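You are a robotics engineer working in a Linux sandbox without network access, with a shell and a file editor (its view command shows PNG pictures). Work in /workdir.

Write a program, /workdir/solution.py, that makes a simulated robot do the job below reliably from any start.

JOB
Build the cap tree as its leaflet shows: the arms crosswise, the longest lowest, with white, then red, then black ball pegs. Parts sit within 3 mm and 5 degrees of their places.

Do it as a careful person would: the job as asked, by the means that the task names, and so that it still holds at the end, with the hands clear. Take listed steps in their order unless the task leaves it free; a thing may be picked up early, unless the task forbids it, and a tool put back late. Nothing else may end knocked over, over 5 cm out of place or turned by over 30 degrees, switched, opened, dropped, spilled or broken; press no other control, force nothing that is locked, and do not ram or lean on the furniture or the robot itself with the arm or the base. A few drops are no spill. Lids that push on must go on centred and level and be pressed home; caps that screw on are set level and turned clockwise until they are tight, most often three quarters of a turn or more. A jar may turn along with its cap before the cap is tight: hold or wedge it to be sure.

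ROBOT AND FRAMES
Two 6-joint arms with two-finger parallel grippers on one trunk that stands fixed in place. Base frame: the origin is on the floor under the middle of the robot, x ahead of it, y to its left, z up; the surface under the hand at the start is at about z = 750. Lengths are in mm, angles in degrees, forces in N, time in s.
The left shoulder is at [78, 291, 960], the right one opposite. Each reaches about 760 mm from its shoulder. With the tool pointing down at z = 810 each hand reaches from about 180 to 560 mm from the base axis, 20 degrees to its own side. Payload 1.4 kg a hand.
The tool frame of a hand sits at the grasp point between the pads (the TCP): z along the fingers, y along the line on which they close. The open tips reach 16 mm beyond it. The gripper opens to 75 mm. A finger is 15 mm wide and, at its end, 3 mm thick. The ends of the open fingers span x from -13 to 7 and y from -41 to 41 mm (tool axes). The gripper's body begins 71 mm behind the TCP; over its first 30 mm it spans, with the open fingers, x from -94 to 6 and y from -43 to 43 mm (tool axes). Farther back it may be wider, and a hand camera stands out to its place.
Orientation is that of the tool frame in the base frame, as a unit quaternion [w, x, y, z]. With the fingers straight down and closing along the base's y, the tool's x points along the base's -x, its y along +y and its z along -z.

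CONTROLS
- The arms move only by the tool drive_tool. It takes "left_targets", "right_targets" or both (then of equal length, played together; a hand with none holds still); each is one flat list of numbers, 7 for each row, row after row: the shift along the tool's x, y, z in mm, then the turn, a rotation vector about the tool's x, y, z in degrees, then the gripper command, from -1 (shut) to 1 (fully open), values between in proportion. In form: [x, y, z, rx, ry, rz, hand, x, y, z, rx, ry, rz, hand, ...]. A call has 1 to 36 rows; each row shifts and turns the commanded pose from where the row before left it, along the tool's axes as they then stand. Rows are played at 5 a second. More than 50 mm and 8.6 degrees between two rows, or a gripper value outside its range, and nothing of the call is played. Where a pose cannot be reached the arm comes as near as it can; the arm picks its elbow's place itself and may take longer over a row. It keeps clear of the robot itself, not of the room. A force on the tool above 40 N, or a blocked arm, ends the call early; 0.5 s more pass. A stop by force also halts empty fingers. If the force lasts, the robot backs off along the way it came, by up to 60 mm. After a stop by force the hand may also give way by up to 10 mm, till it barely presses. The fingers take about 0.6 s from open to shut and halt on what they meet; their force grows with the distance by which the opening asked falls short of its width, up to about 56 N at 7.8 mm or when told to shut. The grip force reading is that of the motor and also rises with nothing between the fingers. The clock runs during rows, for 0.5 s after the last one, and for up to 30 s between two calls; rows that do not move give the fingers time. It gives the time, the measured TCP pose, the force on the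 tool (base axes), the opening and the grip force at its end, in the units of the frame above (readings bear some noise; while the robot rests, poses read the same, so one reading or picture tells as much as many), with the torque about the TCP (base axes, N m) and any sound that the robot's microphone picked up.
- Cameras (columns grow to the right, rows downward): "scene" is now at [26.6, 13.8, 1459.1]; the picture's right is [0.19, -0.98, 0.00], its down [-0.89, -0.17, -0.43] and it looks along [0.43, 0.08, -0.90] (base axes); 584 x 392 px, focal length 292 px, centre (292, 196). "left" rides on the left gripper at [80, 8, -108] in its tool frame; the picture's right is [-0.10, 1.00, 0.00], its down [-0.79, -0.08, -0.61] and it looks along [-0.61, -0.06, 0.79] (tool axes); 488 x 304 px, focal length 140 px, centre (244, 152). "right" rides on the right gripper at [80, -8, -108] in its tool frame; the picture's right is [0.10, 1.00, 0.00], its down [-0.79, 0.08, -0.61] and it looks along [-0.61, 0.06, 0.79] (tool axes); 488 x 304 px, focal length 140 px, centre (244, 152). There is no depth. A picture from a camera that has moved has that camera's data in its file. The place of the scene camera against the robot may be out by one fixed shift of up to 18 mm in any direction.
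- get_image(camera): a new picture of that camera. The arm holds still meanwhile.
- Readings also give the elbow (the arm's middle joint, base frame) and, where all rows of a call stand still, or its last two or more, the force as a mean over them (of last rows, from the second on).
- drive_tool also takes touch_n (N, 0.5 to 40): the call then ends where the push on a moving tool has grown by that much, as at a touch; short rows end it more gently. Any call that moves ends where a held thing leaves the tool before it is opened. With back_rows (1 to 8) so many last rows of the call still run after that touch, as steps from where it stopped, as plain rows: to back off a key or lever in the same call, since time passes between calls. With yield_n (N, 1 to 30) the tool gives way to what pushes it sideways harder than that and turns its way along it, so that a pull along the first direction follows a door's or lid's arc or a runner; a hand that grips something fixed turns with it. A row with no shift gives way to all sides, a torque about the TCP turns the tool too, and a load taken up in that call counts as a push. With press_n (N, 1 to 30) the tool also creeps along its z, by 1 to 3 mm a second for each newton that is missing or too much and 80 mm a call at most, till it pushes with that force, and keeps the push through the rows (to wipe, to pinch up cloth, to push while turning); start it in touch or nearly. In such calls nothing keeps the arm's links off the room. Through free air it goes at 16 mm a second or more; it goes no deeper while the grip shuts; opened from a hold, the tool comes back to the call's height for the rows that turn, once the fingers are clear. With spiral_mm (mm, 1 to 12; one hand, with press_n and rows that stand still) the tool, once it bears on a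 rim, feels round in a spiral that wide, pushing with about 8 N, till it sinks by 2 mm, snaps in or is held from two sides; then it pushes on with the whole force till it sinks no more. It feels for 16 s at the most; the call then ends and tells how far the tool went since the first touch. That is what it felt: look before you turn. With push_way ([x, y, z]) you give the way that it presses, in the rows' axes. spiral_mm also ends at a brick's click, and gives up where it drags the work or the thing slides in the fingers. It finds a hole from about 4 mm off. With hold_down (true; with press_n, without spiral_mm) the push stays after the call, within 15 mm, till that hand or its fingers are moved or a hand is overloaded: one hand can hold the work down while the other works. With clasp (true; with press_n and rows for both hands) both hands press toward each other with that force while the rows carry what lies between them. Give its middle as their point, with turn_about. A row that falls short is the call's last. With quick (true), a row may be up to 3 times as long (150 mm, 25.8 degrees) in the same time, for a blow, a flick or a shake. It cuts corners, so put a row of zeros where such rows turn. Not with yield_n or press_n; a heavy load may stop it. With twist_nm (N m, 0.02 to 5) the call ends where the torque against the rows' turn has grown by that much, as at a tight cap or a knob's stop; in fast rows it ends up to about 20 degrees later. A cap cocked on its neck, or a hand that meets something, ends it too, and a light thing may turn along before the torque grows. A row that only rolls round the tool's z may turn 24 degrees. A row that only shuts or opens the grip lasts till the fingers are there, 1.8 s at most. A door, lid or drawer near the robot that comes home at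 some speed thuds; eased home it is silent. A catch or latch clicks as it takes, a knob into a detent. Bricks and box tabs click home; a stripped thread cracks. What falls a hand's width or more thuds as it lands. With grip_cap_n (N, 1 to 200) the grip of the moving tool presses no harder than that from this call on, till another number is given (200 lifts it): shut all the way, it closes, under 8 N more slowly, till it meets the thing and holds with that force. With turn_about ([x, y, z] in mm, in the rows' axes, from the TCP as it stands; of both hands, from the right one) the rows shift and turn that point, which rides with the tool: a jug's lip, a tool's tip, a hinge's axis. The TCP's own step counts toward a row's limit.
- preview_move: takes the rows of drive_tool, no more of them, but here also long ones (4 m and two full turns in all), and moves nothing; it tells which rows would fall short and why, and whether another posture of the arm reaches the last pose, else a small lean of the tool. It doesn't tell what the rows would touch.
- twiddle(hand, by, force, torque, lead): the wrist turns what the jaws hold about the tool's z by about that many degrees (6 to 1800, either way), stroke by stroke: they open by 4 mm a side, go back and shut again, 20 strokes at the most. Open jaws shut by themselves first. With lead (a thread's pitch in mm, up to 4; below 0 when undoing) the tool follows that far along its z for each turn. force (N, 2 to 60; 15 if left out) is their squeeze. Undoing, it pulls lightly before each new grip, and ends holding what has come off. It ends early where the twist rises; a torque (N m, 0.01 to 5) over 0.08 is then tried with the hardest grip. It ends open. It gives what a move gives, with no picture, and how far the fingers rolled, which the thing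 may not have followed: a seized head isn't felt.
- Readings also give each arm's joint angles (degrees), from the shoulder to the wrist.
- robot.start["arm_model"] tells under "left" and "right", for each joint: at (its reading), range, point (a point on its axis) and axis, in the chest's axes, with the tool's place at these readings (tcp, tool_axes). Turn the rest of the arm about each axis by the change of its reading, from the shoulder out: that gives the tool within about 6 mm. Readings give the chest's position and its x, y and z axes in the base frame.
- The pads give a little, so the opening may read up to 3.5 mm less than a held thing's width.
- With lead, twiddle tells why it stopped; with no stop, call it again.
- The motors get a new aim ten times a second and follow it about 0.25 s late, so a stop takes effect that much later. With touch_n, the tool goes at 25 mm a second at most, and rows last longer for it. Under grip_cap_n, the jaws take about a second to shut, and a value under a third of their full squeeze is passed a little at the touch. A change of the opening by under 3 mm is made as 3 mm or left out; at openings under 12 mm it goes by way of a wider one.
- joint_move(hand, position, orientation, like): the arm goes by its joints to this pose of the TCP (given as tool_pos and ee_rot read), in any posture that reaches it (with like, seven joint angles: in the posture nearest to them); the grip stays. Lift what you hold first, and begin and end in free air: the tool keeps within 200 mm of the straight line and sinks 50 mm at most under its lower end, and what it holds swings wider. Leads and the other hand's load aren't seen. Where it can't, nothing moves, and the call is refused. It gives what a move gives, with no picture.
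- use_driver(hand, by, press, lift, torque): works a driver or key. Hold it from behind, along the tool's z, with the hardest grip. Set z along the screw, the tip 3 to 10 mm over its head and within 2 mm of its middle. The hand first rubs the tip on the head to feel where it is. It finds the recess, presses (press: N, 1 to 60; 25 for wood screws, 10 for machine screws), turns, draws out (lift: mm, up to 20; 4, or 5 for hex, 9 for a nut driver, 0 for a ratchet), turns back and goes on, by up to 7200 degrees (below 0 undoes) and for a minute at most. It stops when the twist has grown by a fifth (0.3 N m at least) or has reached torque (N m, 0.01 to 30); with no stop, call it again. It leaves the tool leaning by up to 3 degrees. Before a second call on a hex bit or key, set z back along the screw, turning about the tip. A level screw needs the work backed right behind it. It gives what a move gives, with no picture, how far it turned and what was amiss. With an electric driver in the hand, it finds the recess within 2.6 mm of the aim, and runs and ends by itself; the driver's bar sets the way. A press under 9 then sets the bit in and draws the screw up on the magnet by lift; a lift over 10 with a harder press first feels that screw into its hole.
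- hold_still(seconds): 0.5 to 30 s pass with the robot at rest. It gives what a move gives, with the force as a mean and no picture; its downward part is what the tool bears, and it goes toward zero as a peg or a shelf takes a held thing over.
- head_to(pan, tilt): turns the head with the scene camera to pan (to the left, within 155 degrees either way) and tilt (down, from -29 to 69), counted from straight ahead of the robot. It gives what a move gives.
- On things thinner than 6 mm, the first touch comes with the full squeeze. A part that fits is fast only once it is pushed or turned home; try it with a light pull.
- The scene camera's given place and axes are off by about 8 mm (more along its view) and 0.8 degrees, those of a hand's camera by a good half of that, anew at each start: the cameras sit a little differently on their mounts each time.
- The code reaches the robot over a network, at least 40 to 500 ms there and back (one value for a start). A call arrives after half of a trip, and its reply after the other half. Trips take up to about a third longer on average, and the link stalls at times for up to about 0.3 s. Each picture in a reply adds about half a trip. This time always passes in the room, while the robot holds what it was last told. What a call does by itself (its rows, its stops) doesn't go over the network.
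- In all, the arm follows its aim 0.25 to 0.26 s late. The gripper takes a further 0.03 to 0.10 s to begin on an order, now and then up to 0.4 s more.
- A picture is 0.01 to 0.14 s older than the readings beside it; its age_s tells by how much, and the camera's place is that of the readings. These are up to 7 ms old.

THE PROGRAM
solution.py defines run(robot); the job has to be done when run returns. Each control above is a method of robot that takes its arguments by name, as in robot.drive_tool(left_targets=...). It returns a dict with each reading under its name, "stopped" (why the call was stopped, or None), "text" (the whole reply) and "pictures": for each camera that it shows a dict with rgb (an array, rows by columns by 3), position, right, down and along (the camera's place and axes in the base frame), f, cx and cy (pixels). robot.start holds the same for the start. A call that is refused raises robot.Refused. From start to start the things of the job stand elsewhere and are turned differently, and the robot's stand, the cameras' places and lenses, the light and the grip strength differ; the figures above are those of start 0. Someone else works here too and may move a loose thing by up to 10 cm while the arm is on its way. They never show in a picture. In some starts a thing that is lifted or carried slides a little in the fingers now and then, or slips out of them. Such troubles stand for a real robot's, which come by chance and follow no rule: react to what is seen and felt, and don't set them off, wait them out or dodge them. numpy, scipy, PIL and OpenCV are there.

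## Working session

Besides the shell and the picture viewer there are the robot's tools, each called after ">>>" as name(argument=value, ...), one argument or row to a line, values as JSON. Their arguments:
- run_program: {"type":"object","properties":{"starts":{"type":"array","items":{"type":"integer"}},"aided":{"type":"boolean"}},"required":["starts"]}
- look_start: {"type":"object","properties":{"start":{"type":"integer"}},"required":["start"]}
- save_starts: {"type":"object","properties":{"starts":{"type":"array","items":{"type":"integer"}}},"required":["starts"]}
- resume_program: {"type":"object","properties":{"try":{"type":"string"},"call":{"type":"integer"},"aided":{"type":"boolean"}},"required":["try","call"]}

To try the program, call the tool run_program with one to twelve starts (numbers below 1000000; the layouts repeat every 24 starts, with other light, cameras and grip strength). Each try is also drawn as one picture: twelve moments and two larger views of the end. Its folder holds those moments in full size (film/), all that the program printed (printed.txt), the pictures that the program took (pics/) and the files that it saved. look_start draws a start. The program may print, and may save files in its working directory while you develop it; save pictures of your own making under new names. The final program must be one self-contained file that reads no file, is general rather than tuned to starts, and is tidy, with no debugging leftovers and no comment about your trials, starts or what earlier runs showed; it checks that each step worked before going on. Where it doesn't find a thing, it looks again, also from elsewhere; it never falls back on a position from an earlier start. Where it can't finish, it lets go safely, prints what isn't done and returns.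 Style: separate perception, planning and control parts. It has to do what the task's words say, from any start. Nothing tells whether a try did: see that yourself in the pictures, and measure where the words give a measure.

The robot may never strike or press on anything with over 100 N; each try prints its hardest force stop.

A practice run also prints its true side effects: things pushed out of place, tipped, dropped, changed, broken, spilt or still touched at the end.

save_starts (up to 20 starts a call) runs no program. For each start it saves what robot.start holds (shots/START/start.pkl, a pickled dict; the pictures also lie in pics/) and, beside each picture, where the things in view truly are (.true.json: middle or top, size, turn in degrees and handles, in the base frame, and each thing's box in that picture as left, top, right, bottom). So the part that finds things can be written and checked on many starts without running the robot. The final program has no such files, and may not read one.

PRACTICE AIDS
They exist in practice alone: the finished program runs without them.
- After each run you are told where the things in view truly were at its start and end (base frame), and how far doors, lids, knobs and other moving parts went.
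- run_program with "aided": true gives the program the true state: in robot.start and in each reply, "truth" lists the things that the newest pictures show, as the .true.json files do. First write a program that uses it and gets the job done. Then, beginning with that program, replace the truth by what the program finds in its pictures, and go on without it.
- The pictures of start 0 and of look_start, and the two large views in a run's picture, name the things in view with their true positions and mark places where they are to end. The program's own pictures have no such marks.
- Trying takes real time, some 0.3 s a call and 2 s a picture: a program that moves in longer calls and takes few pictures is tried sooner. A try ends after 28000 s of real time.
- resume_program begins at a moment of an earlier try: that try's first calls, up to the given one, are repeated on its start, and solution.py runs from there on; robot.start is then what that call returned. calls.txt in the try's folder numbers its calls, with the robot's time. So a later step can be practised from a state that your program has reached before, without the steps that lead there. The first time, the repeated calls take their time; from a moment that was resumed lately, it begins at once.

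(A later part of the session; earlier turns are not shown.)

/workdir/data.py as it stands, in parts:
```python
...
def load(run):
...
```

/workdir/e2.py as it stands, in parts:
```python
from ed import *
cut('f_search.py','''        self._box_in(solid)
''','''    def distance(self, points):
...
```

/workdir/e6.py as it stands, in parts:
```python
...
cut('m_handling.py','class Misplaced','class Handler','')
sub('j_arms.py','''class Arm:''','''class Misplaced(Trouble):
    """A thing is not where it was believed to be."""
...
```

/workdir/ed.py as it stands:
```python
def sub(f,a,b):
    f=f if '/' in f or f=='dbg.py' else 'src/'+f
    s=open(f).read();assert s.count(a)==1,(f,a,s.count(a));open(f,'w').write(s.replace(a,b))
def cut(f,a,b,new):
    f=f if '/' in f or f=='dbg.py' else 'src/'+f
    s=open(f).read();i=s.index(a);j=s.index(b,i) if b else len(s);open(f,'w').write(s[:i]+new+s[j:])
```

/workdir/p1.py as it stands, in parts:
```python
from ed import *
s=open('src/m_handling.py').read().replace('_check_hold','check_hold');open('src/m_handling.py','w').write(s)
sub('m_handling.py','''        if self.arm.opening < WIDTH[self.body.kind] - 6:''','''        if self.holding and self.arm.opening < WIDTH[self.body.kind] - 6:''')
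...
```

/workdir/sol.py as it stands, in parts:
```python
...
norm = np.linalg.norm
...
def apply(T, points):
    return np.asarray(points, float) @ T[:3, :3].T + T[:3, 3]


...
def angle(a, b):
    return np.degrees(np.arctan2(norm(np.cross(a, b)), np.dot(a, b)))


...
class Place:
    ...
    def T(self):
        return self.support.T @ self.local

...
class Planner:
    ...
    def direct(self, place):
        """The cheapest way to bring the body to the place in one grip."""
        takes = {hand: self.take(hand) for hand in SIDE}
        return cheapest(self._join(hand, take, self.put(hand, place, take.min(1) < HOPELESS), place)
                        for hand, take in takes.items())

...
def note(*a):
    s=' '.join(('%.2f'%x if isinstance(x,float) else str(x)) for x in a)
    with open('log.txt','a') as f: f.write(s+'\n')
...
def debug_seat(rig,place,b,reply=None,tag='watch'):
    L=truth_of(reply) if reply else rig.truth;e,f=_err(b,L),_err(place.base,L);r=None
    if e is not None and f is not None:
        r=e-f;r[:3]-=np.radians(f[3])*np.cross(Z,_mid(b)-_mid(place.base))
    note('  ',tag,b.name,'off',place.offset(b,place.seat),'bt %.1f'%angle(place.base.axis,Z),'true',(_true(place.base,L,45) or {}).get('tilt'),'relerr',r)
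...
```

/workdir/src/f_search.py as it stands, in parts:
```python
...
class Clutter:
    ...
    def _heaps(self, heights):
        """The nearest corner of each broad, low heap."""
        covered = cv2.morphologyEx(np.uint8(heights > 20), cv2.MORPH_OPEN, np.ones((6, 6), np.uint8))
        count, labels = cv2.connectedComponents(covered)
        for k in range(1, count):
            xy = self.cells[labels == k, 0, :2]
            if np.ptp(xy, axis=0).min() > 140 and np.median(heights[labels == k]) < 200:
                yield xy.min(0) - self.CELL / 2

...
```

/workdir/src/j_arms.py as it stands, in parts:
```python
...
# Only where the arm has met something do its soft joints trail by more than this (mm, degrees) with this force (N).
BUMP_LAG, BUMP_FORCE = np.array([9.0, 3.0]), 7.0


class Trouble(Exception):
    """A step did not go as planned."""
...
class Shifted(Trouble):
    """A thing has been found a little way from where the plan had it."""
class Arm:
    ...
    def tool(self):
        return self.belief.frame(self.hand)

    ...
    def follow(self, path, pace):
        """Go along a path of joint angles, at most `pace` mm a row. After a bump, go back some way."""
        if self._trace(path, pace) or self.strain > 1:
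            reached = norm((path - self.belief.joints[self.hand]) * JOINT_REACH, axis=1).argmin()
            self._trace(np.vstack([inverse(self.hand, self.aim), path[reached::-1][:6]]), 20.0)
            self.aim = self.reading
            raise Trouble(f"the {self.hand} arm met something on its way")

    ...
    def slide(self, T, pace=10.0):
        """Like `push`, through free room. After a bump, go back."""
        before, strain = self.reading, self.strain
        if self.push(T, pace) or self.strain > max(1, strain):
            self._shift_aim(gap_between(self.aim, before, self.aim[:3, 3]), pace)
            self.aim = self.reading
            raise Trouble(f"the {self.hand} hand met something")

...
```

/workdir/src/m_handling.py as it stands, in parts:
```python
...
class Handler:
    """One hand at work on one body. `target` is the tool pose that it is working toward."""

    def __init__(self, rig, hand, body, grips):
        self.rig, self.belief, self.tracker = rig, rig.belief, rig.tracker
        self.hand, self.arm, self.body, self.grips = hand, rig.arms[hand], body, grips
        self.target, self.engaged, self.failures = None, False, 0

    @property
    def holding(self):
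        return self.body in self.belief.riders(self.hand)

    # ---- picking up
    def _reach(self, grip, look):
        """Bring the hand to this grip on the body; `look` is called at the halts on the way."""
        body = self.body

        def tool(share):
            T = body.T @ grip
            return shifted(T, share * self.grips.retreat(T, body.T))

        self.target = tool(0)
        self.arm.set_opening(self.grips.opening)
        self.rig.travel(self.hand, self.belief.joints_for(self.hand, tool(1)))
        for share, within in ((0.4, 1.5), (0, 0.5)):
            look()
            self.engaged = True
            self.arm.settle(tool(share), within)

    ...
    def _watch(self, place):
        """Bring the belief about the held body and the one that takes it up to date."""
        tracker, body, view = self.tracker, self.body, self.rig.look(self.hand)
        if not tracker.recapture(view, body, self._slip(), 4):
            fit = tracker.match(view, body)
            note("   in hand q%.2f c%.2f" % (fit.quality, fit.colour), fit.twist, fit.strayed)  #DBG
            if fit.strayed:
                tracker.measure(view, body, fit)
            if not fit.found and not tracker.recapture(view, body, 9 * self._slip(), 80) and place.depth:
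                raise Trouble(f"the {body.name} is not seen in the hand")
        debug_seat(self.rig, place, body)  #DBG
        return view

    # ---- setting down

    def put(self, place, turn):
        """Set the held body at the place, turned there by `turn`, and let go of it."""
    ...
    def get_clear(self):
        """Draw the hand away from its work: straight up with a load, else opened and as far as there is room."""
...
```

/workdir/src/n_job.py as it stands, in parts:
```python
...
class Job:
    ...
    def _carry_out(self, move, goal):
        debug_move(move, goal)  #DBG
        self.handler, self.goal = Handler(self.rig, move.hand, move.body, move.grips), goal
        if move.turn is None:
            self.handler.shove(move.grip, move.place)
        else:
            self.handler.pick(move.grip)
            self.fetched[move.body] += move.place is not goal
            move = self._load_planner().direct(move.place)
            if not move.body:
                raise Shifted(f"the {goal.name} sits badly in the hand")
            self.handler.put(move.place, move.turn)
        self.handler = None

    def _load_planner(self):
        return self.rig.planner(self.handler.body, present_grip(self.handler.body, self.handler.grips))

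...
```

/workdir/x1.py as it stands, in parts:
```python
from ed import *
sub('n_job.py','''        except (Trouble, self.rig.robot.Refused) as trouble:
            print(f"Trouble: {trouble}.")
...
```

```bash
cd /workdir && export OMP_NUM_THREADS=1 && python3 - <<'E'
from ed import *
sub('j_arms.py','''        """Go along a path of joint angles, at most `pace` mm a row. After a bump, go back some way."""
''','''        """Go along a path of joint angles, at most `pace` mm a row. After a bump, go back some way."""
        if self.strain > FREE_STRAIN:
            self.aim = self.reading
''')
sub('j_arms.py','''BUMP_LAG, BUMP_FORCE = np.array([9.0, 3.0]), 7.0
''','''BUMP_LAG, BUMP_FORCE = np.array([9.0, 3.0]), 7.0
# Friction alone strains a free arm less than this; more means that a stop has shifted the robot's command.
FREE_STRAIN = 0.4
''')
sub('j_arms.py','self.strain > max(1, strain):','self.strain > max(1, strain + 0.25):')
sub('f_search.py','''            if np.ptp(xy, axis=0).min() > 140 and np.median(heights[labels == k]) < 200:''',
'''            length, breadth = np.ptp(xy, axis=0) + [0, 70 * (labels[:, -1] == k).any()]
            if min(length, breadth) > 140 and np.median(heights[labels == k]) < 200:''')
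sub('f_search.py','''"""The nearest corner of each broad, low heap."""''','''"""The nearest corner of each broad, low heap. One at the map's edge is taken to go on beyond it."""''')
sub('m_handling.py','''        self.target, self.engaged, self.failures = None, False, 0
''','''        self.target, self.grasp, self.engaged, self.failures = None, None, False, 0
''')
sub('m_handling.py','''    """One hand at work on one body. `target` is the tool pose that it is working toward."""''',
'''    """One hand at work on one body.

    `target` is the tool pose that it is working toward, `grasp` the body's pose in the hand that this was planned for.
    """''')
sub('m_handling.py','''        debug_seat(self.rig, place, body)  #DBG
        return view
''','''        debug_seat(self.rig, place, body)  #DBG
        before, now = apply(self.grasp, body.shape.centre), apply(body.local, body.shape.centre)
        if norm(now - before) > 10 or angle(self.grasp[:3, 2], body.local[:3, 2]) > 14:
            raise Shifted(f"the {body.name} has slid in the fingers")
        return view
''')
sub('m_handling.py','''        self.target = tool(0)
        above =''','''        self.target, self.grasp = tool(0), self.body.local.copy()
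        above =''')
sub('n_job.py','''            move = self._load_planner().direct(move.place)
            if not move.body:
                raise Shifted(f"the {goal.name} sits badly in the hand")
            self.handler.put(move.place, move.turn)
        self.handler = None
''','''            self._deliver(move.place)
        self.handler = None

    def _deliver(self, place):
        """Set the held body at the place, planning anew whenever it has slid in the fingers."""
        for _ in range(3):
            move = self._load_planner().direct(place)
            if not move.body:
                break
            try:
                return self.handler.put(place, move.turn)
            except Shifted:
                note("TROUBLE slid")  #DBG
                self.handler.get_clear()
        raise Shifted(f"the {place.name} sits badly in the hand")
''')
E
python3 build.py && cat src/d_belief.py | sed -n 1,181p | grep -n "local" | head -30; L=runs/022_start60/log.txt; n=$(grep -n "TROUBLE the long arm sticks" $L | head -1 | cut -d: -f1); sed -n "$((n-130)),$((n))p" $L | grep "ready\|probe\|MISS\|rim\|lower\|wiggle\|True$" | cut -c1-150
```

```text
71:        body.parent, body.local = parent, inv(self.frame(parent)) @ body.T
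75:        body.local = inv(self.frame(body.parent)) @ T
127:            return self.frame(frame.parent) @ frame.local
171:                key.local = key.local @ twist(change[slot], key.shape.centre)
   ready long arm off [ 0.8  0.3 36.2  0.1  0.1 -0.2] bt 0.2 true 0 relerr [-2.1  3.1  1.2 -0.2 -5.8]
   probe long arm off [-0.1 -0.7 32.3 -0.8  0.1 -0.2] bt 0.2 true 0 relerr [-3.1  2.3 -0.7 -0.2 -5.6]
MISS long arm 0 0 0
   rim long arm off [ 1.6 -3.2 32.3 -0.9 -0.1  0.1] bt 0.2 true 0 relerr [-1.4 -0.3 -0.7  0.1 -5.6]
   ready long arm off [ 1.5 -0.4 35.5 -0.2 -0.2 -0.2] bt 0.3 true 0 relerr [-2.4  1.5  0.5 -0.2 -6.2]
   probe long arm off [-0.4 -1.2 31.3 -0.6 -0.1  0.3] bt 0.3 true 0 relerr [-3.3  0.8 -0.7  0.3 -5.8]
MISS long arm 0 0 0
   rim long arm off [ 0.3 -2.3 32.  -0.7 -0.5  0.5] bt 0.3 true 0 relerr [-2.6 -0.3  0.   0.5 -5.7]
   ready long arm off [-1.   0.7 34.4 -0.1  0.1 -0.1] bt 0.3 true 0 relerr [-4.8 -0.4  0.4 -0.1 -6.9]
   probe long arm off [ 0.4  1.9 30.3 -0.2 -0.2 -0. ] bt 0.3 true 0 relerr [-3.5  0.9 -0.7 -0.  -6.2]
   wiggle
   probe long arm off [ 1.6  0.8 30.2 -0.1 -0.2 -0. ] bt 0.4 true 0 relerr [-2.2 -0.3 -0.8 -0.  -6.2]
MISS long arm -1.80 0 0
   rim long arm off [ 3.2  0.1 30.4 -0.2 -0.2  0.1] bt 0.4 true 0 relerr [-0.6 -0.9 -0.6  0.1 -6.2]
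   ready long arm off [ 0.2 -1.2 35.1 -0.1 -0.1  0.1] bt 0.4 true 0 relerr [-1.6  0.7  0.1  0.1 -6.1]
   probe long arm off [-0.5 -2.3 31.  -0.4 -0.1  0. ] bt 0.4 true 0 relerr [-2.3 -0.3 -2.   0.  -6. ]
MISS long arm 1.80 0 0
   rim long arm off [ 0.2 -3.2 32.  -0.4 -0.4  0.4] bt 0.4 true 0 relerr [-1.5 -1.2 -1.   0.4 -6.1]
   ready long arm off [ 1.1  0.1 35.3  0.1  0.   1.7] bt 0.4 true 0 relerr [-3.6 -1.  -0.7  0.7 -6.9]
   probe long arm off [ 0.6 -0.4 29.7 -0.5  0.7  2.1] bt 0.4 true 0 relerr [-3.1 -1.4 -1.3  0.1 -6.3]
   wiggle
   probe long arm off [ 1.8  0.2 30.8 -0.5  0.6  2.5] bt 0.4 true 0 relerr [-1.9  0.2 -0.2  0.5 -6.4]
MISS long arm 0 1.80 2
   rim long arm off [ 3.1 -0.5 30.4 -0.5  0.6  2.6] bt 0.4 true 0 relerr [-0.6 -0.4 -0.6  0.6 -6.4]
   ready long arm off [-1.8 -0.6 34.7 -0.  -0.1 -2.1] bt 0.3 true 0 relerr [-0.7  0.3 -2.3  0.9 -6.1]
   probe long arm off [-0.7 -0.3 26.6 -0.2 -0.4 -2. ] bt 0.3 true 0 relerr [-1.6 -0.4 -2.4  1.  -6.1]
   lower 20.98 26.13
```

```bash
cd /workdir && L=runs/022_start60/log.txt; grep -n "foot" $L | head -14 | cut -c1-170; grep -n "long arm" $L | sed -n 1,32p | grep -v cands | cut -c1-170;  python3 -c "
import cv2,glob,numpy as np
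d='runs/022_start60/'
ims=[]
for n in (30,31,32,33,35,37):
    f=glob.glob(d+'o%03d_*'%n)[0];im=cv2.imread(f);h,w=im.shape[:2];im=im[40:460,w//2-280:w//2+280].copy();cv2.putText(im,f[-14:],(5,15),0,.5,(0,255,255));ims.append(im)
cv2.imwrite('m.png',np.vstack([np.hstack(ims[:3]),np.hstack(ims[3:])]))"
```

```text
3:   cands long arm(527,262,763 t6) 0.66 0.91 35; medium arm(491,353,763 t7) 0.66 0.88 27; foot(482,18,817 t1) 0.80 0.74 29; short arm(522,195,766 t5) 0.63 0.79 17;
6:   take in 0.77 foot [482.8  18.7 819.2] tilt 0 err [ 8.8 -4.3  0.2  0.2  0. ]
219:   recapture foot here 19.7 0.75 best 19.8 0.75 c1.00 [-0.2  1.4  0.1  0.1 -0.3  0.6] False
415:   recapture foot here 9.8 0.58 best 10.3 0.60 c0.94 [-0.1 -0.1  0.2  0.1  0.  -0. ] False
479:   recapture foot here 65.4 0.74 best 65.7 0.74 c0.31 [-0.   0.3  0.5  0.2 -0.6  0.2] False
548:   recapture foot here 59.5 0.68 best 59.7 0.68 c0.38 [ 0.3 -0.2 -0.3 -0.5  0.1 -0.5] False
679:   recapture foot here 46.5 0.75 best 46.8 0.75 c0.16 [-0.4  0.5  0.5  0.3 -0.2  0.1] False
757:   recapture foot here 57.6 0.63 best 58.3 0.63 c0.62 [ 0.2 -0.3 -0.2  0.2  0.  -0.4] False
813:   recapture foot here 41.9 0.72 best 43.2 0.72 c0.06 [-0.3  0.1 -0.1 -0.2  0.2 -0.1] False
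877:   recapture foot here 106.3 0.80 best 106.3 0.80 c1.00 [ 0.1  0.2 -0.   0.1 -0.1 -0. ] False
938:   recapture foot here 115.3 0.80 best 115.2 0.79 c0.00 [ 0.  -0.2 -0.  -0.1 -0.  -0. ] False
999:   recapture foot here 88.2 0.72 best 88.4 0.72 c0.60 [ 0.  -0.2 -0.1 -0.1 -0.  -0.2] False
1059:   recapture foot here 104.4 0.83 best 104.6 0.83 c0.00 [-0.1  0.2 -0.1  0.1  0.  -0.1] False
1124:   recapture foot here 46.5 0.80 best 46.4 0.80 c0.00 [ 0.   0.3 -0.1  0.   0.   0. ] False
4:   take in 0.79 long arm [527.1 262.8 765.2] tilt 0 err [12.1 -2.2  0.2  0.2  0. ]
187:MOVE long arm [513.2 263.9 764.7] left cost 0.3 direct griptilt 25 op 51 z [ 42.  -2. -91.] [  7. -41. -91.]
191:   recapture long arm here 15.9 0.61 best 32.0 0.75 c0.93 [-40.8   1.4  -0.2   0.9  -2.    0.2] True
192:   confirm q0.76 c0.93 long arm [472.5 264.6 764.3] tilt 2 err [-9.4  2.8 -0.7  0.2  2.3]
193:TROUBLE the long arm lies otherwise than thought
195:MOVE long arm [472.5 264.6 764.3] left cost 0.4 direct griptilt 25 op 51 z [ 46.  -0. -89.] [  7. -41. -91.]
199:   recapture long arm here 30.4 0.71 best 36.8 0.77 c0.95 [11.  -0.3  0.3  0.5 -0.1  0.1] False
200:   confirm q0.71 c0.96 long arm [472.4 264.1 764.2] tilt 2 err [-9.4  2.7 -0.8  0.3  2.3]
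205:   recapture long arm here 26.1 0.71 best 34.6 0.77 c0.97 [-7.1  0.6  0.7  4.3  0.1  0.2] False
206:   confirm q0.71 c0.96 long arm [472.9 263.7 764.2] tilt 2 err [-9.1  2.6 -0.8  0.2  2.1]
212:   recapture long arm here 21.3 0.74 best 29.1 0.84 c0.82 [ 6.1  0.3  0.8  5.3  1.9 -0.1] True
213:   held long arm [478.7 264.9 787.4] tilt 6 err [-1.3  2.   0.4  0.2  5.5]
216:   recapture long arm here 40.3 0.87 best 40.3 0.87 c0.94 [-0.   0.4 -0.1  0.1 -0.1 -0.1] False
218:   watch long arm off [-1.3  0.5 76.5  0.3 -0.1  0.5] bt 0.2 true 0 relerr [-0.3  2.3  1.5 -0.5 -5.7]
222:   recapture long arm here 40.5 0.88 best 40.5 0.88 c0.94 [-0.   0.3 -0.1  0.1 -0.  -0.1] False
224:   watch long arm off [-0.3 -1.3 42.4  0.3 -0.   0. ] bt 0.2 true 0 relerr [-1.2  1.6  1.4  0.  -5.8]
229:   recapture long arm here 40.8 0.89 best 40.8 0.88 c0.94 [ 0.   0.3  0.   0.  -0.2 -0.1] False
231:   watch long arm off [ 1.5 -1.5 36.6  0.  -0.2  0.2] bt 0.2 true 0 relerr [-1.5  1.4  0.6  0.2 -6. ]
236:   ready long arm off [ 0.8  0.3 36.2  0.1  0.1 -0.2] bt 0.2 true 0 relerr [-2.1  3.1  1.2 -0.2 -5.8]
238:   probe long arm off [-0.1 -0.7 32.3 -0.8  0.1 -0.2] bt 0.2 true 0 relerr [-3.1  2.3 -0.7 -0.2 -5.6]
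240:   recapture long arm here 40.7 0.88 best 40.8 0.88 c0.93 [-0.   0.3 -0.1  0.2 -0.1 -0.1] False
242:   watch long arm off [ 1.5 -1.4 33.5 -0.9 -0.1  0.1] bt 0.2 true 0 relerr [-1.4  1.6  0.5  0.1 -5.6]
243:MISS long arm 0 0 0
244:   rim long arm off [ 1.6 -3.2 32.3 -0.9 -0.1  0.1] bt 0.2 true 0 relerr [-1.4 -0.3 -0.7  0.1 -5.6]
250:   recapture long arm here 39.8 0.87 best 39.9 0.87 c0.95 [-0.   1.9  1.1  0.1 -0.1 -0.1] False
252:   watch long arm off [-0.1 -1.  34.8  0.2 -0.   0. ] bt 0.3 true 0 relerr [-2.  -0.2 -0.2  0.  -5.9]
257:   ready long arm off [ 1.5 -0.4 35.5 -0.2 -0.2 -0.2] bt 0.3 true 0 relerr [-2.4  1.5  0.5 -0.2 -6.2]
259:   probe long arm off [-0.4 -1.2 31.3 -0.6 -0.1  0.3] bt 0.3 true 0 relerr [-3.3  0.8 -0.7  0.3 -5.8]
261:   recapture long arm here 41.2 0.88 best 41.4 0.88 c0.94 [ 0.   1.8  1.   0.2 -0.1 -0.1] False
263:   watch long arm off [ 0.3 -1.8 32.3 -0.7 -0.5  0.5] bt 0.3 true 0 relerr [-2.6  0.1  0.3  0.5 -5.7]
264:MISS long arm 0 0 0
```

View /workdir/m.png

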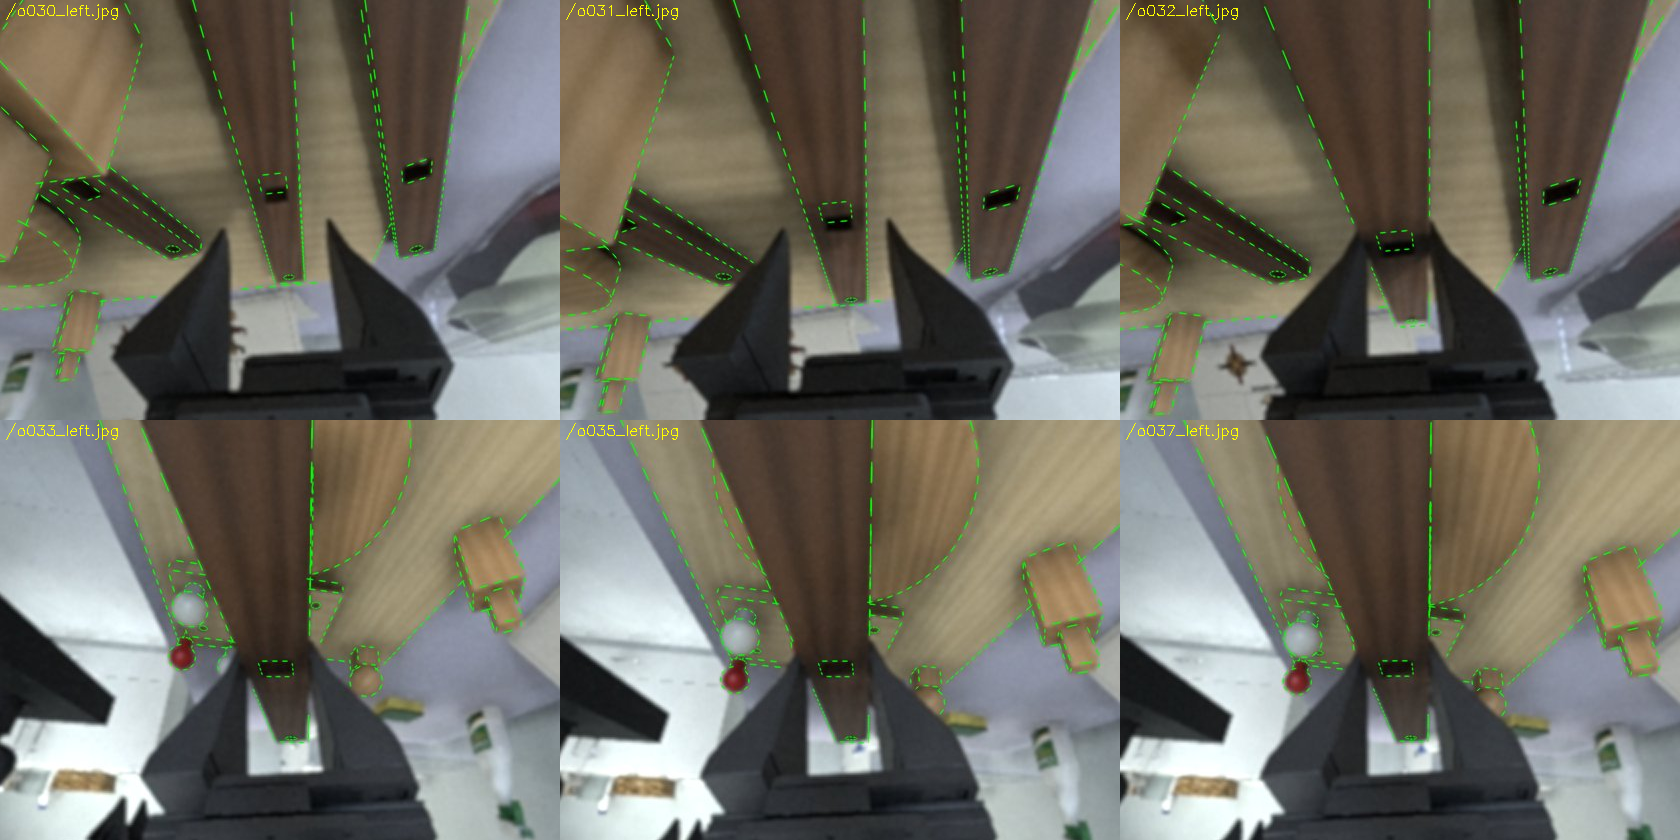

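```bash
cd /workdir && L=runs/022_start60/log.txt; sed -n 128,192p $L | grep -v "in hand\|lower" | cut -c1-175; python3 -c "
import cv2,glob,numpy as np
d='runs/022_start60/'
ims=[]
for n in (23,24,25,26,27,28,29):
    f=glob.glob(d+'o%03d_*'%n)[0];im=cv2.imread(f);h,w=im.shape[:2];im=cv2.resize(im,(650,405));cv2.putText(im,f[-14:],(5,15),0,.5,(0,255,255));ims.append(im)
ims=ims[1:]
cv2.imwrite('m.png',np.vstack([np.hstack(ims[:3]),np.hstack(ims[3:])]))"
```

```text
   recapture red peg here 14.1 0.85 best 14.1 0.86 c0.80 [-0.4  0.2 -0.1 -0.1 -0.5  0.2] False
   watch red peg off [-1.2  0.8  8.2  0.  -0.1  0. ] bt 0.0 true 0 relerr [-2.  -0.2  0.1 -0.5  0.1]
play right 3 {} lag [ 1.5  0.9 -1.3  0.1 -0.1  0.3] F [0.1 0.4 0.5] gap 35.80 False
play right 1 {} lag [ 1.6  1.5 -2.6  0.3 -0.1  0.5] F [-0.5 -0.2  0.6] gap 35.80 False
play right 1 {} lag [ 1.3  1.2 -1.3  0.3 -0.1  0.5] F [-0.9 -1.1  0. ] gap 35.80 False
   down red peg off [-0.2 -0.1  1.1 -0.2  0.  -0. ] bt 0.0 true 0 relerr [-1.9 -1.   0.1 -0.5  0.2]
play right 3 {} lag [ 0.9  0.8 -0.8  0.  -0.2 -0.1] F [ 0.3  0.6 -0.1] gap 54.90 False
play right 6 {} lag [-0.   1.3  2.2 -0.2 -0.2 -0.2] F [ 0.3 -0.8 -1.1] gap 54.90 False
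look 22 right t271 reg 0.74 bb:70/92 ff:73/98 bb:78/95 tt:87/90 wp:68/86 rp:89/91 wp:82/99 rp:80/91 bp:86/71 bp:79/64
   recapture red peg here 14.3 0.89 best 14.2 0.89 c0.92 [ 0.2 -0.1 -0.2  0.2  0.4 -0. ] False
   after red peg off [ 0.1  0.3 -0.7 -0.2  0.2 -0. ] bt 0.0 true 0 relerr [-1.6 -0.7 -0.7 -0.5  0.3]
PLAN la 0.3 bb 1.3 wp 0.0 wp 0.0 ma 0.8 bb 0.3 rp 1.9 rp 0.0 sa 7.2E tt 1.2 bp 4.8 bp 1.5
MOVE short arm [510.6 201.1 764.8] left cost 7.9 stop [451.9 152.6 758.2] t0 griptilt 5 op 51 z [   9.   -0. -100.] [   8.    2. -100.]
play left 3 {} lag [-1.2  0.4 -0.2  0.1 -0.  -0.1] F [ 0.5  0.2 -0.3] gap 52.10 False
play right 26 {} lag [ 0.4 -0.4  0.   0.2  0.   0.3] F [-0.4  0.3 -1.7] gap 54.90 False
play left 16 {} lag [-1.9 -0.2  0.8  0.2  0.2  0.2] F [-4.9  1.9 -0.2] gap 52.10 False
look 23 left t297 reg 0.65 bb:79/94 la:91/95 ff:59/99 ma:87/72 sa:70/92 bb:58/92 tt:81/93
   recapture short arm here 37.7 0.71 best 47.4 0.74 c0.93 [-0.2  0.4  0.8  2.4 -0.3  0.2] False
   confirm q0.71 c0.93 short arm [510.5 200.4 764.8] tilt 0 err [-0.1  1.3 -0.2  0.4  0. ]
play left 4 {} lag [ 1.3  0.3 -1.1  0.2 -0.3  0.4] F [-3.5  0.   0.9] gap 52.10 False
play left 1 {} lag [ 1.2 -0.2 -0.4  0.1 -0.1  0.1] F [-2.4  0.4  0.9] gap 52.10 False
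look 24 left t300 reg 0.68 bb:83/96 la:94/94 ff:55/97 ma:89/70 sa:72/91 bb:56/92 tt:86/93
   recapture short arm here 41.5 0.73 best 40.8 0.73 c0.92 [-0.4  0.   0.7 -0.7  0.   0.1] False
   confirm q0.73 c0.92 short arm [510.8 199.3 764.8] tilt 0 err [-0.   1.3 -0.2  0.4  0.1]
play left 3 {} lag [ 0.2  0.3 -1.2 -0.2  0.1 -0.1] F [-0.1 -0.5  1. ] gap 52.10 False
play left 1 {} lag [-0.3  0.4 -0.9  0.2  0.  -0.3] F [ 1.5 -0.4  0.4] gap 52.10 False
play left 1 {} lag [-0.5  1.2 -0.8  0.3  0.  -0.1] F [0.  0.3 1.2] gap 52.10 False
play left 3 {} lag [-0.1  0.1 -0.8  0.4  0.  -0.3] F [ 1.8 -0.5 -0.1] gap 33.30 False
play left 3 {} lag [ 1.3  1.   3.3  0.3 -0.1 -0.1] F [ 0.8 -0.9 -1.3] gap 33.30 False
look 25 left t310 reg 0.68 bb:80/95 la:94/94 ff:58/99 ma:88/70 bb:55/93 tt:84/94
   recapture short arm here 30.9 0.77 best 37.8 0.79 c0.84 [-0.9  1.4  2.1  2.6 -2.   0.4] False
   held short arm [509.3 199.6 785.8] tilt 0 err [0.3 1.4 0.8 0.6 0.9]
play left 21 {} lag [ 0.   0.3  0.2 -0.   0.2  0.3] F [-2.6  1.7 -1. ] gap 33.30 False
look 26 left t318 reg 0.63 bb:83/93 la:94/68 ff:57/98 ma:80/69 bb:70/96 bb:82/94 tt:75/93
   recapture short arm here 30.1 0.76 best 31.8 0.75 c0.81 [-0.6  0.   0.5  2.9  1.4 -0.3] False
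   watch short arm off [-0.2 -0.3 45.5  0.1 -0.4 -0.4] bt 0.0 true 0 relerr [-0.5  2.1 -0.  -0.6 -0.6]
play left 4 {} lag [-1.5  0.6 -0.9 -0.2  0.1  0.3] F [ 0.1 -0.9 -0.6] gap 33.30 False
play left 1 {} lag [-0.1  0.   1.  -0.3 -0.2  0.3] F [ 0.9 -0.3 -0.9] gap 33.30 False
play left 1 {} lag [ 0.3 -0.7  1.8 -0.2 -0.1 -0.1] F [ 1.9 -1.5 -1.2] gap 33.30 False
look 27 left t323 reg 0.71 bb:84/90 la:95/63 ff:58/98 ma:86/56 bb:72/92 bb:86/77
   recapture short arm here 27.1 0.70 best 28.7 0.72 c0.85 [ 0.  -0.5 -0.3 -1.7  1.  -0.5] False
   watch short arm off [-0.5  1.   9.   0.2  0.   0.4] bt 0.0 true 0 relerr [ 0.2  1.3 -0.5  0.2 -0.8]
play left 3 {} lag [ 1.1 -0.7 -0.1 -0.  -0.2  0.1] F [-2.3 -0.3  0.3] gap 33.30 False
play left 2 {} lag [-0.  -0.3 -0.3  0.2  0.1  0.1] F [-1.5  0.3  2.2] gap 33.30 False
play left 1 {} lag [-0.1 -0.3 -0.5  0.2  0.1  0.1] F [-0.8 -0.4  1.6] gap 33.30 False
   down short arm off [ 1.3 -0.5 -0.2 -0.3 -0.3  0. ] bt 0.0 true 0 relerr [-1.   0.8 -0.7 -0.2  0.4]
play left 3 {} lag [-0.  -0.1 -0.6  0.2  0.1  0.1] F [0.2 0.6 1.8] gap 52.40 False
play left 6 {} lag [ 1.9 -0.3  1.7  0.1  0.1  0.2] F [ 0.1  0.4 -1.3] gap 52.40 False
look 28 left t334 reg 0.68 bb:79/89 la:91/69 ff:60/98 ma:85/72 sa:76/92 bb:72/97 bb:84/95 tt:69/92 rp:80/81
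   recapture short arm here 56.8 0.77 best 56.7 0.77 c0.92 [-0.  -0.   0.1 -0.   0.  -0. ] False
   after short arm off [ 1.9  0.   1.   0.3  0.3 -0.2] bt 0.0 true 0 relerr [-0.3  1.3  0.5 -0.4  0.4]
PLAN la 0.3 bb 1.2 wp 0.0 wp 0.0 ma 0.8 bb 0.3 rp 1.8 rp 0.0 sa 4.3 tt 1.2 bp 4.6 bp 1.4
MOVE long arm [513.2 263.9 764.7] left cost 0.3 direct griptilt 25 op 51 z [ 42.  -2. -91.] [  7. -41. -91.]
play left 3 {} lag [ 1.7 -0.1  1.3  0.2  0.1  0.2] F [1.1 0.6 0.1] gap 52.40 False
play left 6 {} lag [-0.  -2.5 -1.6  0.2 -0.3 -0.1] F [ 2.3 -0.4 -0.4] gap 52.40 False
look 29 left t353 reg 0.65 bb:83/97 la:61/83 ff:65/89 ma:83/92 sa:73/88 bb:74/98 bb:63/93 tt:81/91
   recapture long arm here 15.9 0.61 best 32.0 0.75 c0.93 [-40.8   1.4  -0.2   0.9  -2.    0.2] True
   confirm q0.76 c0.93 long arm [472.5 264.6 764.3] tilt 2 err [-9.4  2.8 -0.7  0.2  2.3]
```

View /workdir/m.png

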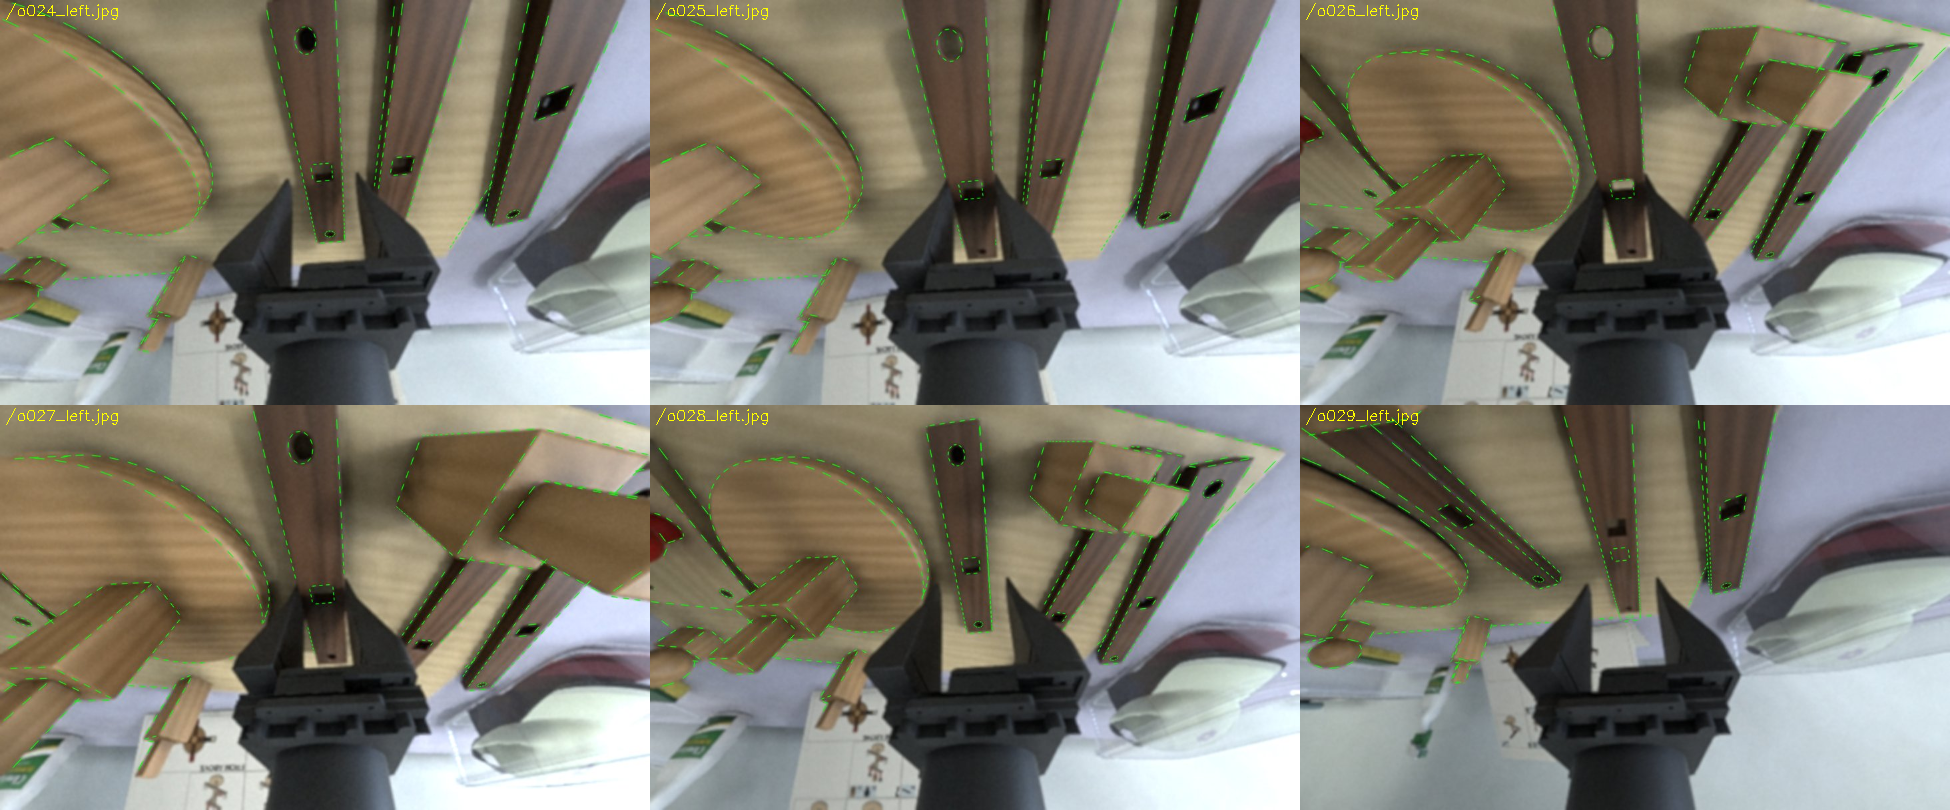

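```bash
cd /workdir && L=runs/022_start60/log.txt; grep "^look \(30\|31\|32\|33\|34\|4[6-9]\|5[0-3]\) " $L | cut -c1-150; python3 - <<'E'
import pickle,glob,numpy as np
for f in ('s1','t29','t48','t93'):
    S=pickle.load(open('/workdir/runs/022_start60/state%s.pkl'%f,'rb'))
    y=lambda T:np.degrees(np.arctan2(T[1,0],T[0,0]))
    print(f,[(n,np.round(T[:2,3],1),round(y(T),1)) for n,T,_,_ in S['bodies'] if n in('foot','board','long arm')])
E
sed -n 1,209p src/e_tracking.py
```

```text
look 30 left t376 reg 0.61 bb:75/98 la:70/96 ff:63/85 ma:79/95 sa:64/79 bb:57/97 bb:79/92 bp:73/61
look 31 left t380 reg 0.62 bb:76/90 la:70/96 ff:53/84 ma:83/94 sa:68/91 bb:58/96 bb:79/90
look 32 left t388 reg 0.66 bb:82/97 ff:57/77 ma:84/94 sa:78/81 bb:63/96 bb:77/91 tt:78/83
look 33 left t397 reg 0.71 bb:77/66 ff:75/99 bb:74/92 tt:63/82 wp:52/98 rp:83/82
look 34 left t400 reg 0.69 bb:70/67 ff:74/99 bb:77/94 tt:62/86 wp:49/97 rp:77/77
look 46 left t479 reg 0.68 bb:66/65 ff:71/94 bb:75/94 tt:70/69 wp:48/97 rp:81/78
look 47 left t486 reg 0.66 bb:70/67 ff:71/99 bb:72/95 tt:68/87 wp:49/98 rp:81/76
look 48 left t492 reg 0.67 bb:68/67 ff:67/97 bb:75/95 tt:63/86 wp:54/94 rp:84/78
look 49 left t509 reg 0.68 bb:80/56 ma:83/92 sa:77/95 bb:74/98
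look 50 left t512 reg 0.72 bb:81/37 ma:86/93 sa:77/93 bb:83/98
look 51 left t522 reg 0.65 bb:82/94 la:73/97 ff:55/69 ma:85/93 sa:77/94 bb:70/98
look 52 left t535 reg 0.73 bb:78/97 la:73/95 ma:86/92 sa:82/95 bb:75/98
look 53 left t538 reg 0.79 bb:79/49 la:78/95 ma:79/92 sa:82/96 bb:89/98
s1 [('board', array([505.2,  55.5]), np.float64(-1.3)), ('long arm', array([510.2, 267. ]), np.float64(178.7)), ('foot', array([470.4,  23.5]), np.float64(-80.9))]
t29 [('board', array([506.9,  50.9]), np.float64(-1.7)), ('long arm', array([472.8, 264.7]), np.float64(178.2)), ('foot', array([472. ,  19.1]), np.float64(-79.8))]
t48 [('board', array([507.6,  49.9]), np.float64(-1.7)), ('long arm', array([471. ,  19.7]), np.float64(97.8)), ('foot', array([472.4,  19.9]), np.float64(-81.5))]
t93 [('board', array([508.3,  49.2]), np.float64(-1.8)), ('long arm', array([473.8,  18.5]), np.float64(99.0)), ('foot', array([473.6,  17.9]), np.float64(-80.6))]

# =============================================================================
# Perception: following the known things from picture to picture
# =============================================================================

BOARD_POINTS = np.array(list(product(range(-165, 170, 15), range(-300, 305, 15), [8.5])), float)
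# A part that has slid home is nearer to its seat than this, and one that has stuck is farther (mm, degrees).
SEATED = np.array([4.5, 8.0])


def sight_noise(view, body):
    """What a fit can't be trusted on: a fraction of a pixel, and the range told from a small outline."""
    sight = body.centre - view.eye
    distance, radius = norm(sight), body.shape.radius
    pixel = distance / view.f
    range_noise = 0.25 * pixel * max(1.0, distance / radius)
    noise = spread(0.15 * pixel, np.degrees(0.25 * pixel / radius))
    noise[:3, :3] += np.outer(sight, sight) * (range_noise / distance) ** 2
    return noise


def colour_match(view, body, blockers):
    """The share of the body's visible surface that has its colour, and the size of that in pixels."""
    shape = body.shape
    points, normals = apply(body.T, shape.skin + 0.5 * shape.normals), shape.normals @ body.T[:3, :3].T
    sight = view.eye - points
    facing = (normals * sight).sum(1) / norm(sight, axis=1)
    points = points[(facing > 0.4) & view.sees(points, list(blockers) + [body.solid])]
    if not len(points):
        return 0.0, 0.0
    uv, depth = view.project(points)
    return view.sample(uv, view.shares[body.colour]).mean(), ((6 * view.f / depth) ** 2).sum()


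class Tracker:
    """Brings pictures into the belief."""

    def __init__(self, belief):
        self.belief, self.board_tone = belief, {}
        self.finger_fits = dict.fromkeys(SIDE, 0)

    @property
    def board(self):
        return self.belief.of_kind("board")[0]

    def frame(self, camera, picture):
        """The view of a new picture, with the robot masked out."""
        belief, view = self.belief, View(camera, picture)
        if camera in SIDE:
            belief.moved(camera, view.T @ inv(belief.mount[camera]))
            self._fit_fingers(view)
        else:
            belief.mount[camera] = view.T
        self._mask_robot(view)
        return view

    def absorb(self, view):
        """Learn from a view. Its `fits` then tell how each body in sight matched."""
        self._register(view)
        self._sort_colours(view)
        order = sorted(self.belief.bodies, key=lambda b: -b.shape.radius)
        view.fits = {body: self.measure(view, body) for body in order if body.parent not in SIDE}
        view.anchor = inv(self.board.T) @ view.T
        return view

    def renew(self, views):
        """Bring earlier views in line with where the board is now believed to be."""
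        for view in views:
            view.T = self.board.T @ view.anchor
        return views

    def rest_on_ground(self, body):
        """Take in that a body which stands about upright on the table or the board does so exactly."""
        base, board = body.T[:3, 3], self.board
        ground, level, deviations = None, TABLE_Z, (0.3, 0.03, 0.03)
        if body is not board:
            sole = body.shape.skin[body.shape.skin[:, 2] < 0.5]
            outside = board.distance(at_level(apply(body.T, sole)[:, :2], board.T[2, 3] + 4))
            on_board, off_board = (outside < 0).mean() > 0.6, outside.min() > 2
            in_rack = min(norm((apply(board.T, [*hole, 0]) - base)[:2]) for hole in RACK_HOLES) < 9
            ground, deviations = board, (0.3, 0.2, 0.2)
            level = board.T[2, 3] + 8 * on_board + 2 * (in_rack and body.kind == "peg")
            if not (on_board or off_board) or abs(base[2] - level) > 6 or angle(body.axis, Z) > 12:
                return
            if body.kind == "peg":
                deviations = (0.3, 0.5, 0.5)
        H = self.belief.between(body, ground, base)[0][2:5]
        self.belief.settle(H, np.r_[level - base[2], rotvec(turn_onto(body.axis, Z))[:2]], deviations)

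    def adopt(self, place):
        """If a loose part sits home at a place of the tree, make it that place's part. Returns whether one does."""
        place.part = None
        if place.base in self.belief.bodies:
            for body in self.belief.of_kind(place.name):
                if body.parent is None and (norm(place.offset(body, place.seat).reshape(2, 3), axis=1) < SEATED).all():
                    place.part = body
                    self.belief.attach(body, place.base)
                    self.rest_in_seat(place)
                    return True
        return False

    def rest_in_seat(self, place):
        """Take in that a seated part has no more play against its base than the fit leaves."""
        part, seat = place.part, place.seat
        H = self.belief.between(part, place.base, seat[:3, 3])[0][:5]
        play = np.array([0.5, 0.5, 0.3, 0.4, 0.4]) * (2 if part.kind == "peg" else 1)
        self.belief.settle(H, -place.offset(part, seat)[:5], play)

    def _aim(self, view):
        view.T = self.belief.frame(("camera", view.camera))

    def _mask_robot(self, view):
        self._aim(view)
        view.mask_shape(CHEST, CHEST_MARGIN, [body for body in self.belief.bodies if body.kind != "board"])
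        for hand in SIDE:
            T, places, axes = self.belief.arm(hand, self.belief.joints[hand])
            opening = self.belief.opening[hand]
            if hand == view.camera:
                for hull in gripper_hulls(opening):
                    view.paint(view.free, apply(T, hull), 0)
            else:
                spheres = gripper_spheres(opening)
                view.mask_spheres(apply(T, spheres[:, :3]), spheres[:, 3] + 6)
                view.mask_spheres(*link_spheres(places, axes))

    def _fit_fingers(self, view):
        """Find how the camera sits on its gripper, from the first pictures of the empty fingers."""
        belief, hand = self.belief, view.camera
        if self.finger_fits[hand] >= 5 or belief.riders(hand) or belief.opening[hand] < 30:
            return
        self._aim(view)
        T = belief.frame(hand)
        H, S = belief.between(hand, ("camera", hand), T[:3, 3])
        ends = finger_edges(belief.opening[hand])
        fit = Fit([view], lambda _, motion: [apply(motion @ T, p) for p in ends], T[:3, 3], S + spread(1, 0.2))
        if fit.quality > 0.6:
            self.finger_fits[hand] += 1
            belief.learn(H, fit.information, fit.pull, spread((1, 1, 2.5), 1, T[:3, :3]))

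    def _register(self, view):
        """Place the camera against all the things at rest, taken as one."""
        belief = self.belief
        self._aim(view)
        H, S = belief.between(self.board, ("camera", view.camera), view.eye)
        resting = [body.solid for body in belief.bodies if body.parent not in SIDE]
        carried = [body.solid for body in belief.bodies if body.parent in SIDE]
        fit = fit_things([view], resting, view.eye, 1.5 * S + spread(1, 0.2), carried)
        view.registration = fit  #DBG
        if fit.size > 20 and fit.quality > 0.3:
            belief.learn(H, fit.information, fit.pull, spread(2, 0.4))
        self._aim(view)

    def _sort_colours(self, view):
        points = apply(self.board.T, BOARD_POINTS)
        steep = view.eye[2] - points[:, 2] > 0.6 * norm(view.eye - points, axis=1)
        points = points[steep & view.sees(points, [body.solid for body in self.belief.bodies])]
        if len(points) > 150 or (len(points) and view.camera not in self.board_tone):
            self.board_tone[view.camera] = np.median(view.sample(view.project(points)[0], view.tones), 0)
        view.sort_colours(self.board_tone.get(view.camera, self.board_tone["scene"]), self.board)

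    def match(self, view, body, slack=0.0):
        """Fit one body where it is expected, give or take `slack`."""
        belief = self.belief
        self._aim(view)
        H, S = belief.between(body, ("camera", view.camera), body.centre)
        others = [other.solid for other in belief.bodies if other is not body]
        fit = fit_things([view], [body.solid], body.centre, 2 * S + spread(0.7, 0.3) + slack, others)
        fit.sway, fit.strayed = H, fit.misfit(S + 3 * sight_noise(view, body)) > 4.5
        fit.colour, fit.pixels = colour_match(view, Body(body.name, fit.motion @ body.T), others)
        plain = fit.colour > 0.2 or body.kind == "board" or (fit.size > 9 and fit.quality > 0.7)
        fit.found = fit.size > 5 and fit.quality > 0.4 and plain
        return fit

    def measure(self, view, body, fit=None):
        """Learn from a good match of one body. One that is far off is put down to the body having moved."""
        fit = fit or self.match(view, body)
        if fit.found:
            if fit.strayed and body.kind != "board":
                self.belief.loosen(body, np.outer(fit.twist, fit.twist) + np.diag(fit.twist ** 2) / 4)
            self.belief.learn(fit.sway, fit.information, fit.pull, sight_noise(view, body))
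            self._aim(view)
        return fit

    def recapture(self, view, body, slack, tries=24, shift=(0, 0, 0)):
        """Look for a body, with all that it bears, that may have moved by as much as `slack`, or just by `shift`.

        The belief changes only where another pose matches clearly better. Returns whether it did.
        """
        belief, pivot = self.belief, body.centre
        family = belief.family(body)
        others = [other.solid for other in belief.bodies if other not in family]
        near = 2 * belief.between(body, ("camera", view.camera), pivot)[1] + spread(0.7, 0.3)
        self._aim(view)

        def attempt(motion, prior):
            fit = fit_things([view], [(b.shape, motion @ b.T) for b in family], apply(motion, pivot), prior, others)
            return fit.score, fit.quality, fit.motion @ motion

        here = attempt(np.eye(4), near)
        guesses = np.random.default_rng(0).multivariate_normal(np.zeros(6), slack, tries)
        guesses[0] = *shift, 0, 0, 0
        score, quality, motion = max((attempt(twist(d, pivot), near + slack / 8) for d in guesses), key=lambda a: a[0])
        colour = colour_match(view, Body(body.name, motion @ body.T), others)[0]
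        moved = score > here[0] + 4 + 0.15 * abs(here[0]) and quality > max(0.5, here[1] + 0.08) and colour > 0.3
        note("   recapture", body.name, "here %.1f %.2f" % here[:2], "best %.1f %.2f c%.2f" % (score, quality, colour), gap_between(body.T, motion @ body.T, pivot), moved)  #DBG
        if moved:
            belief.displace(body, motion @ body.T, slack / 30)
            self.measure(view, body)
        return moved
```

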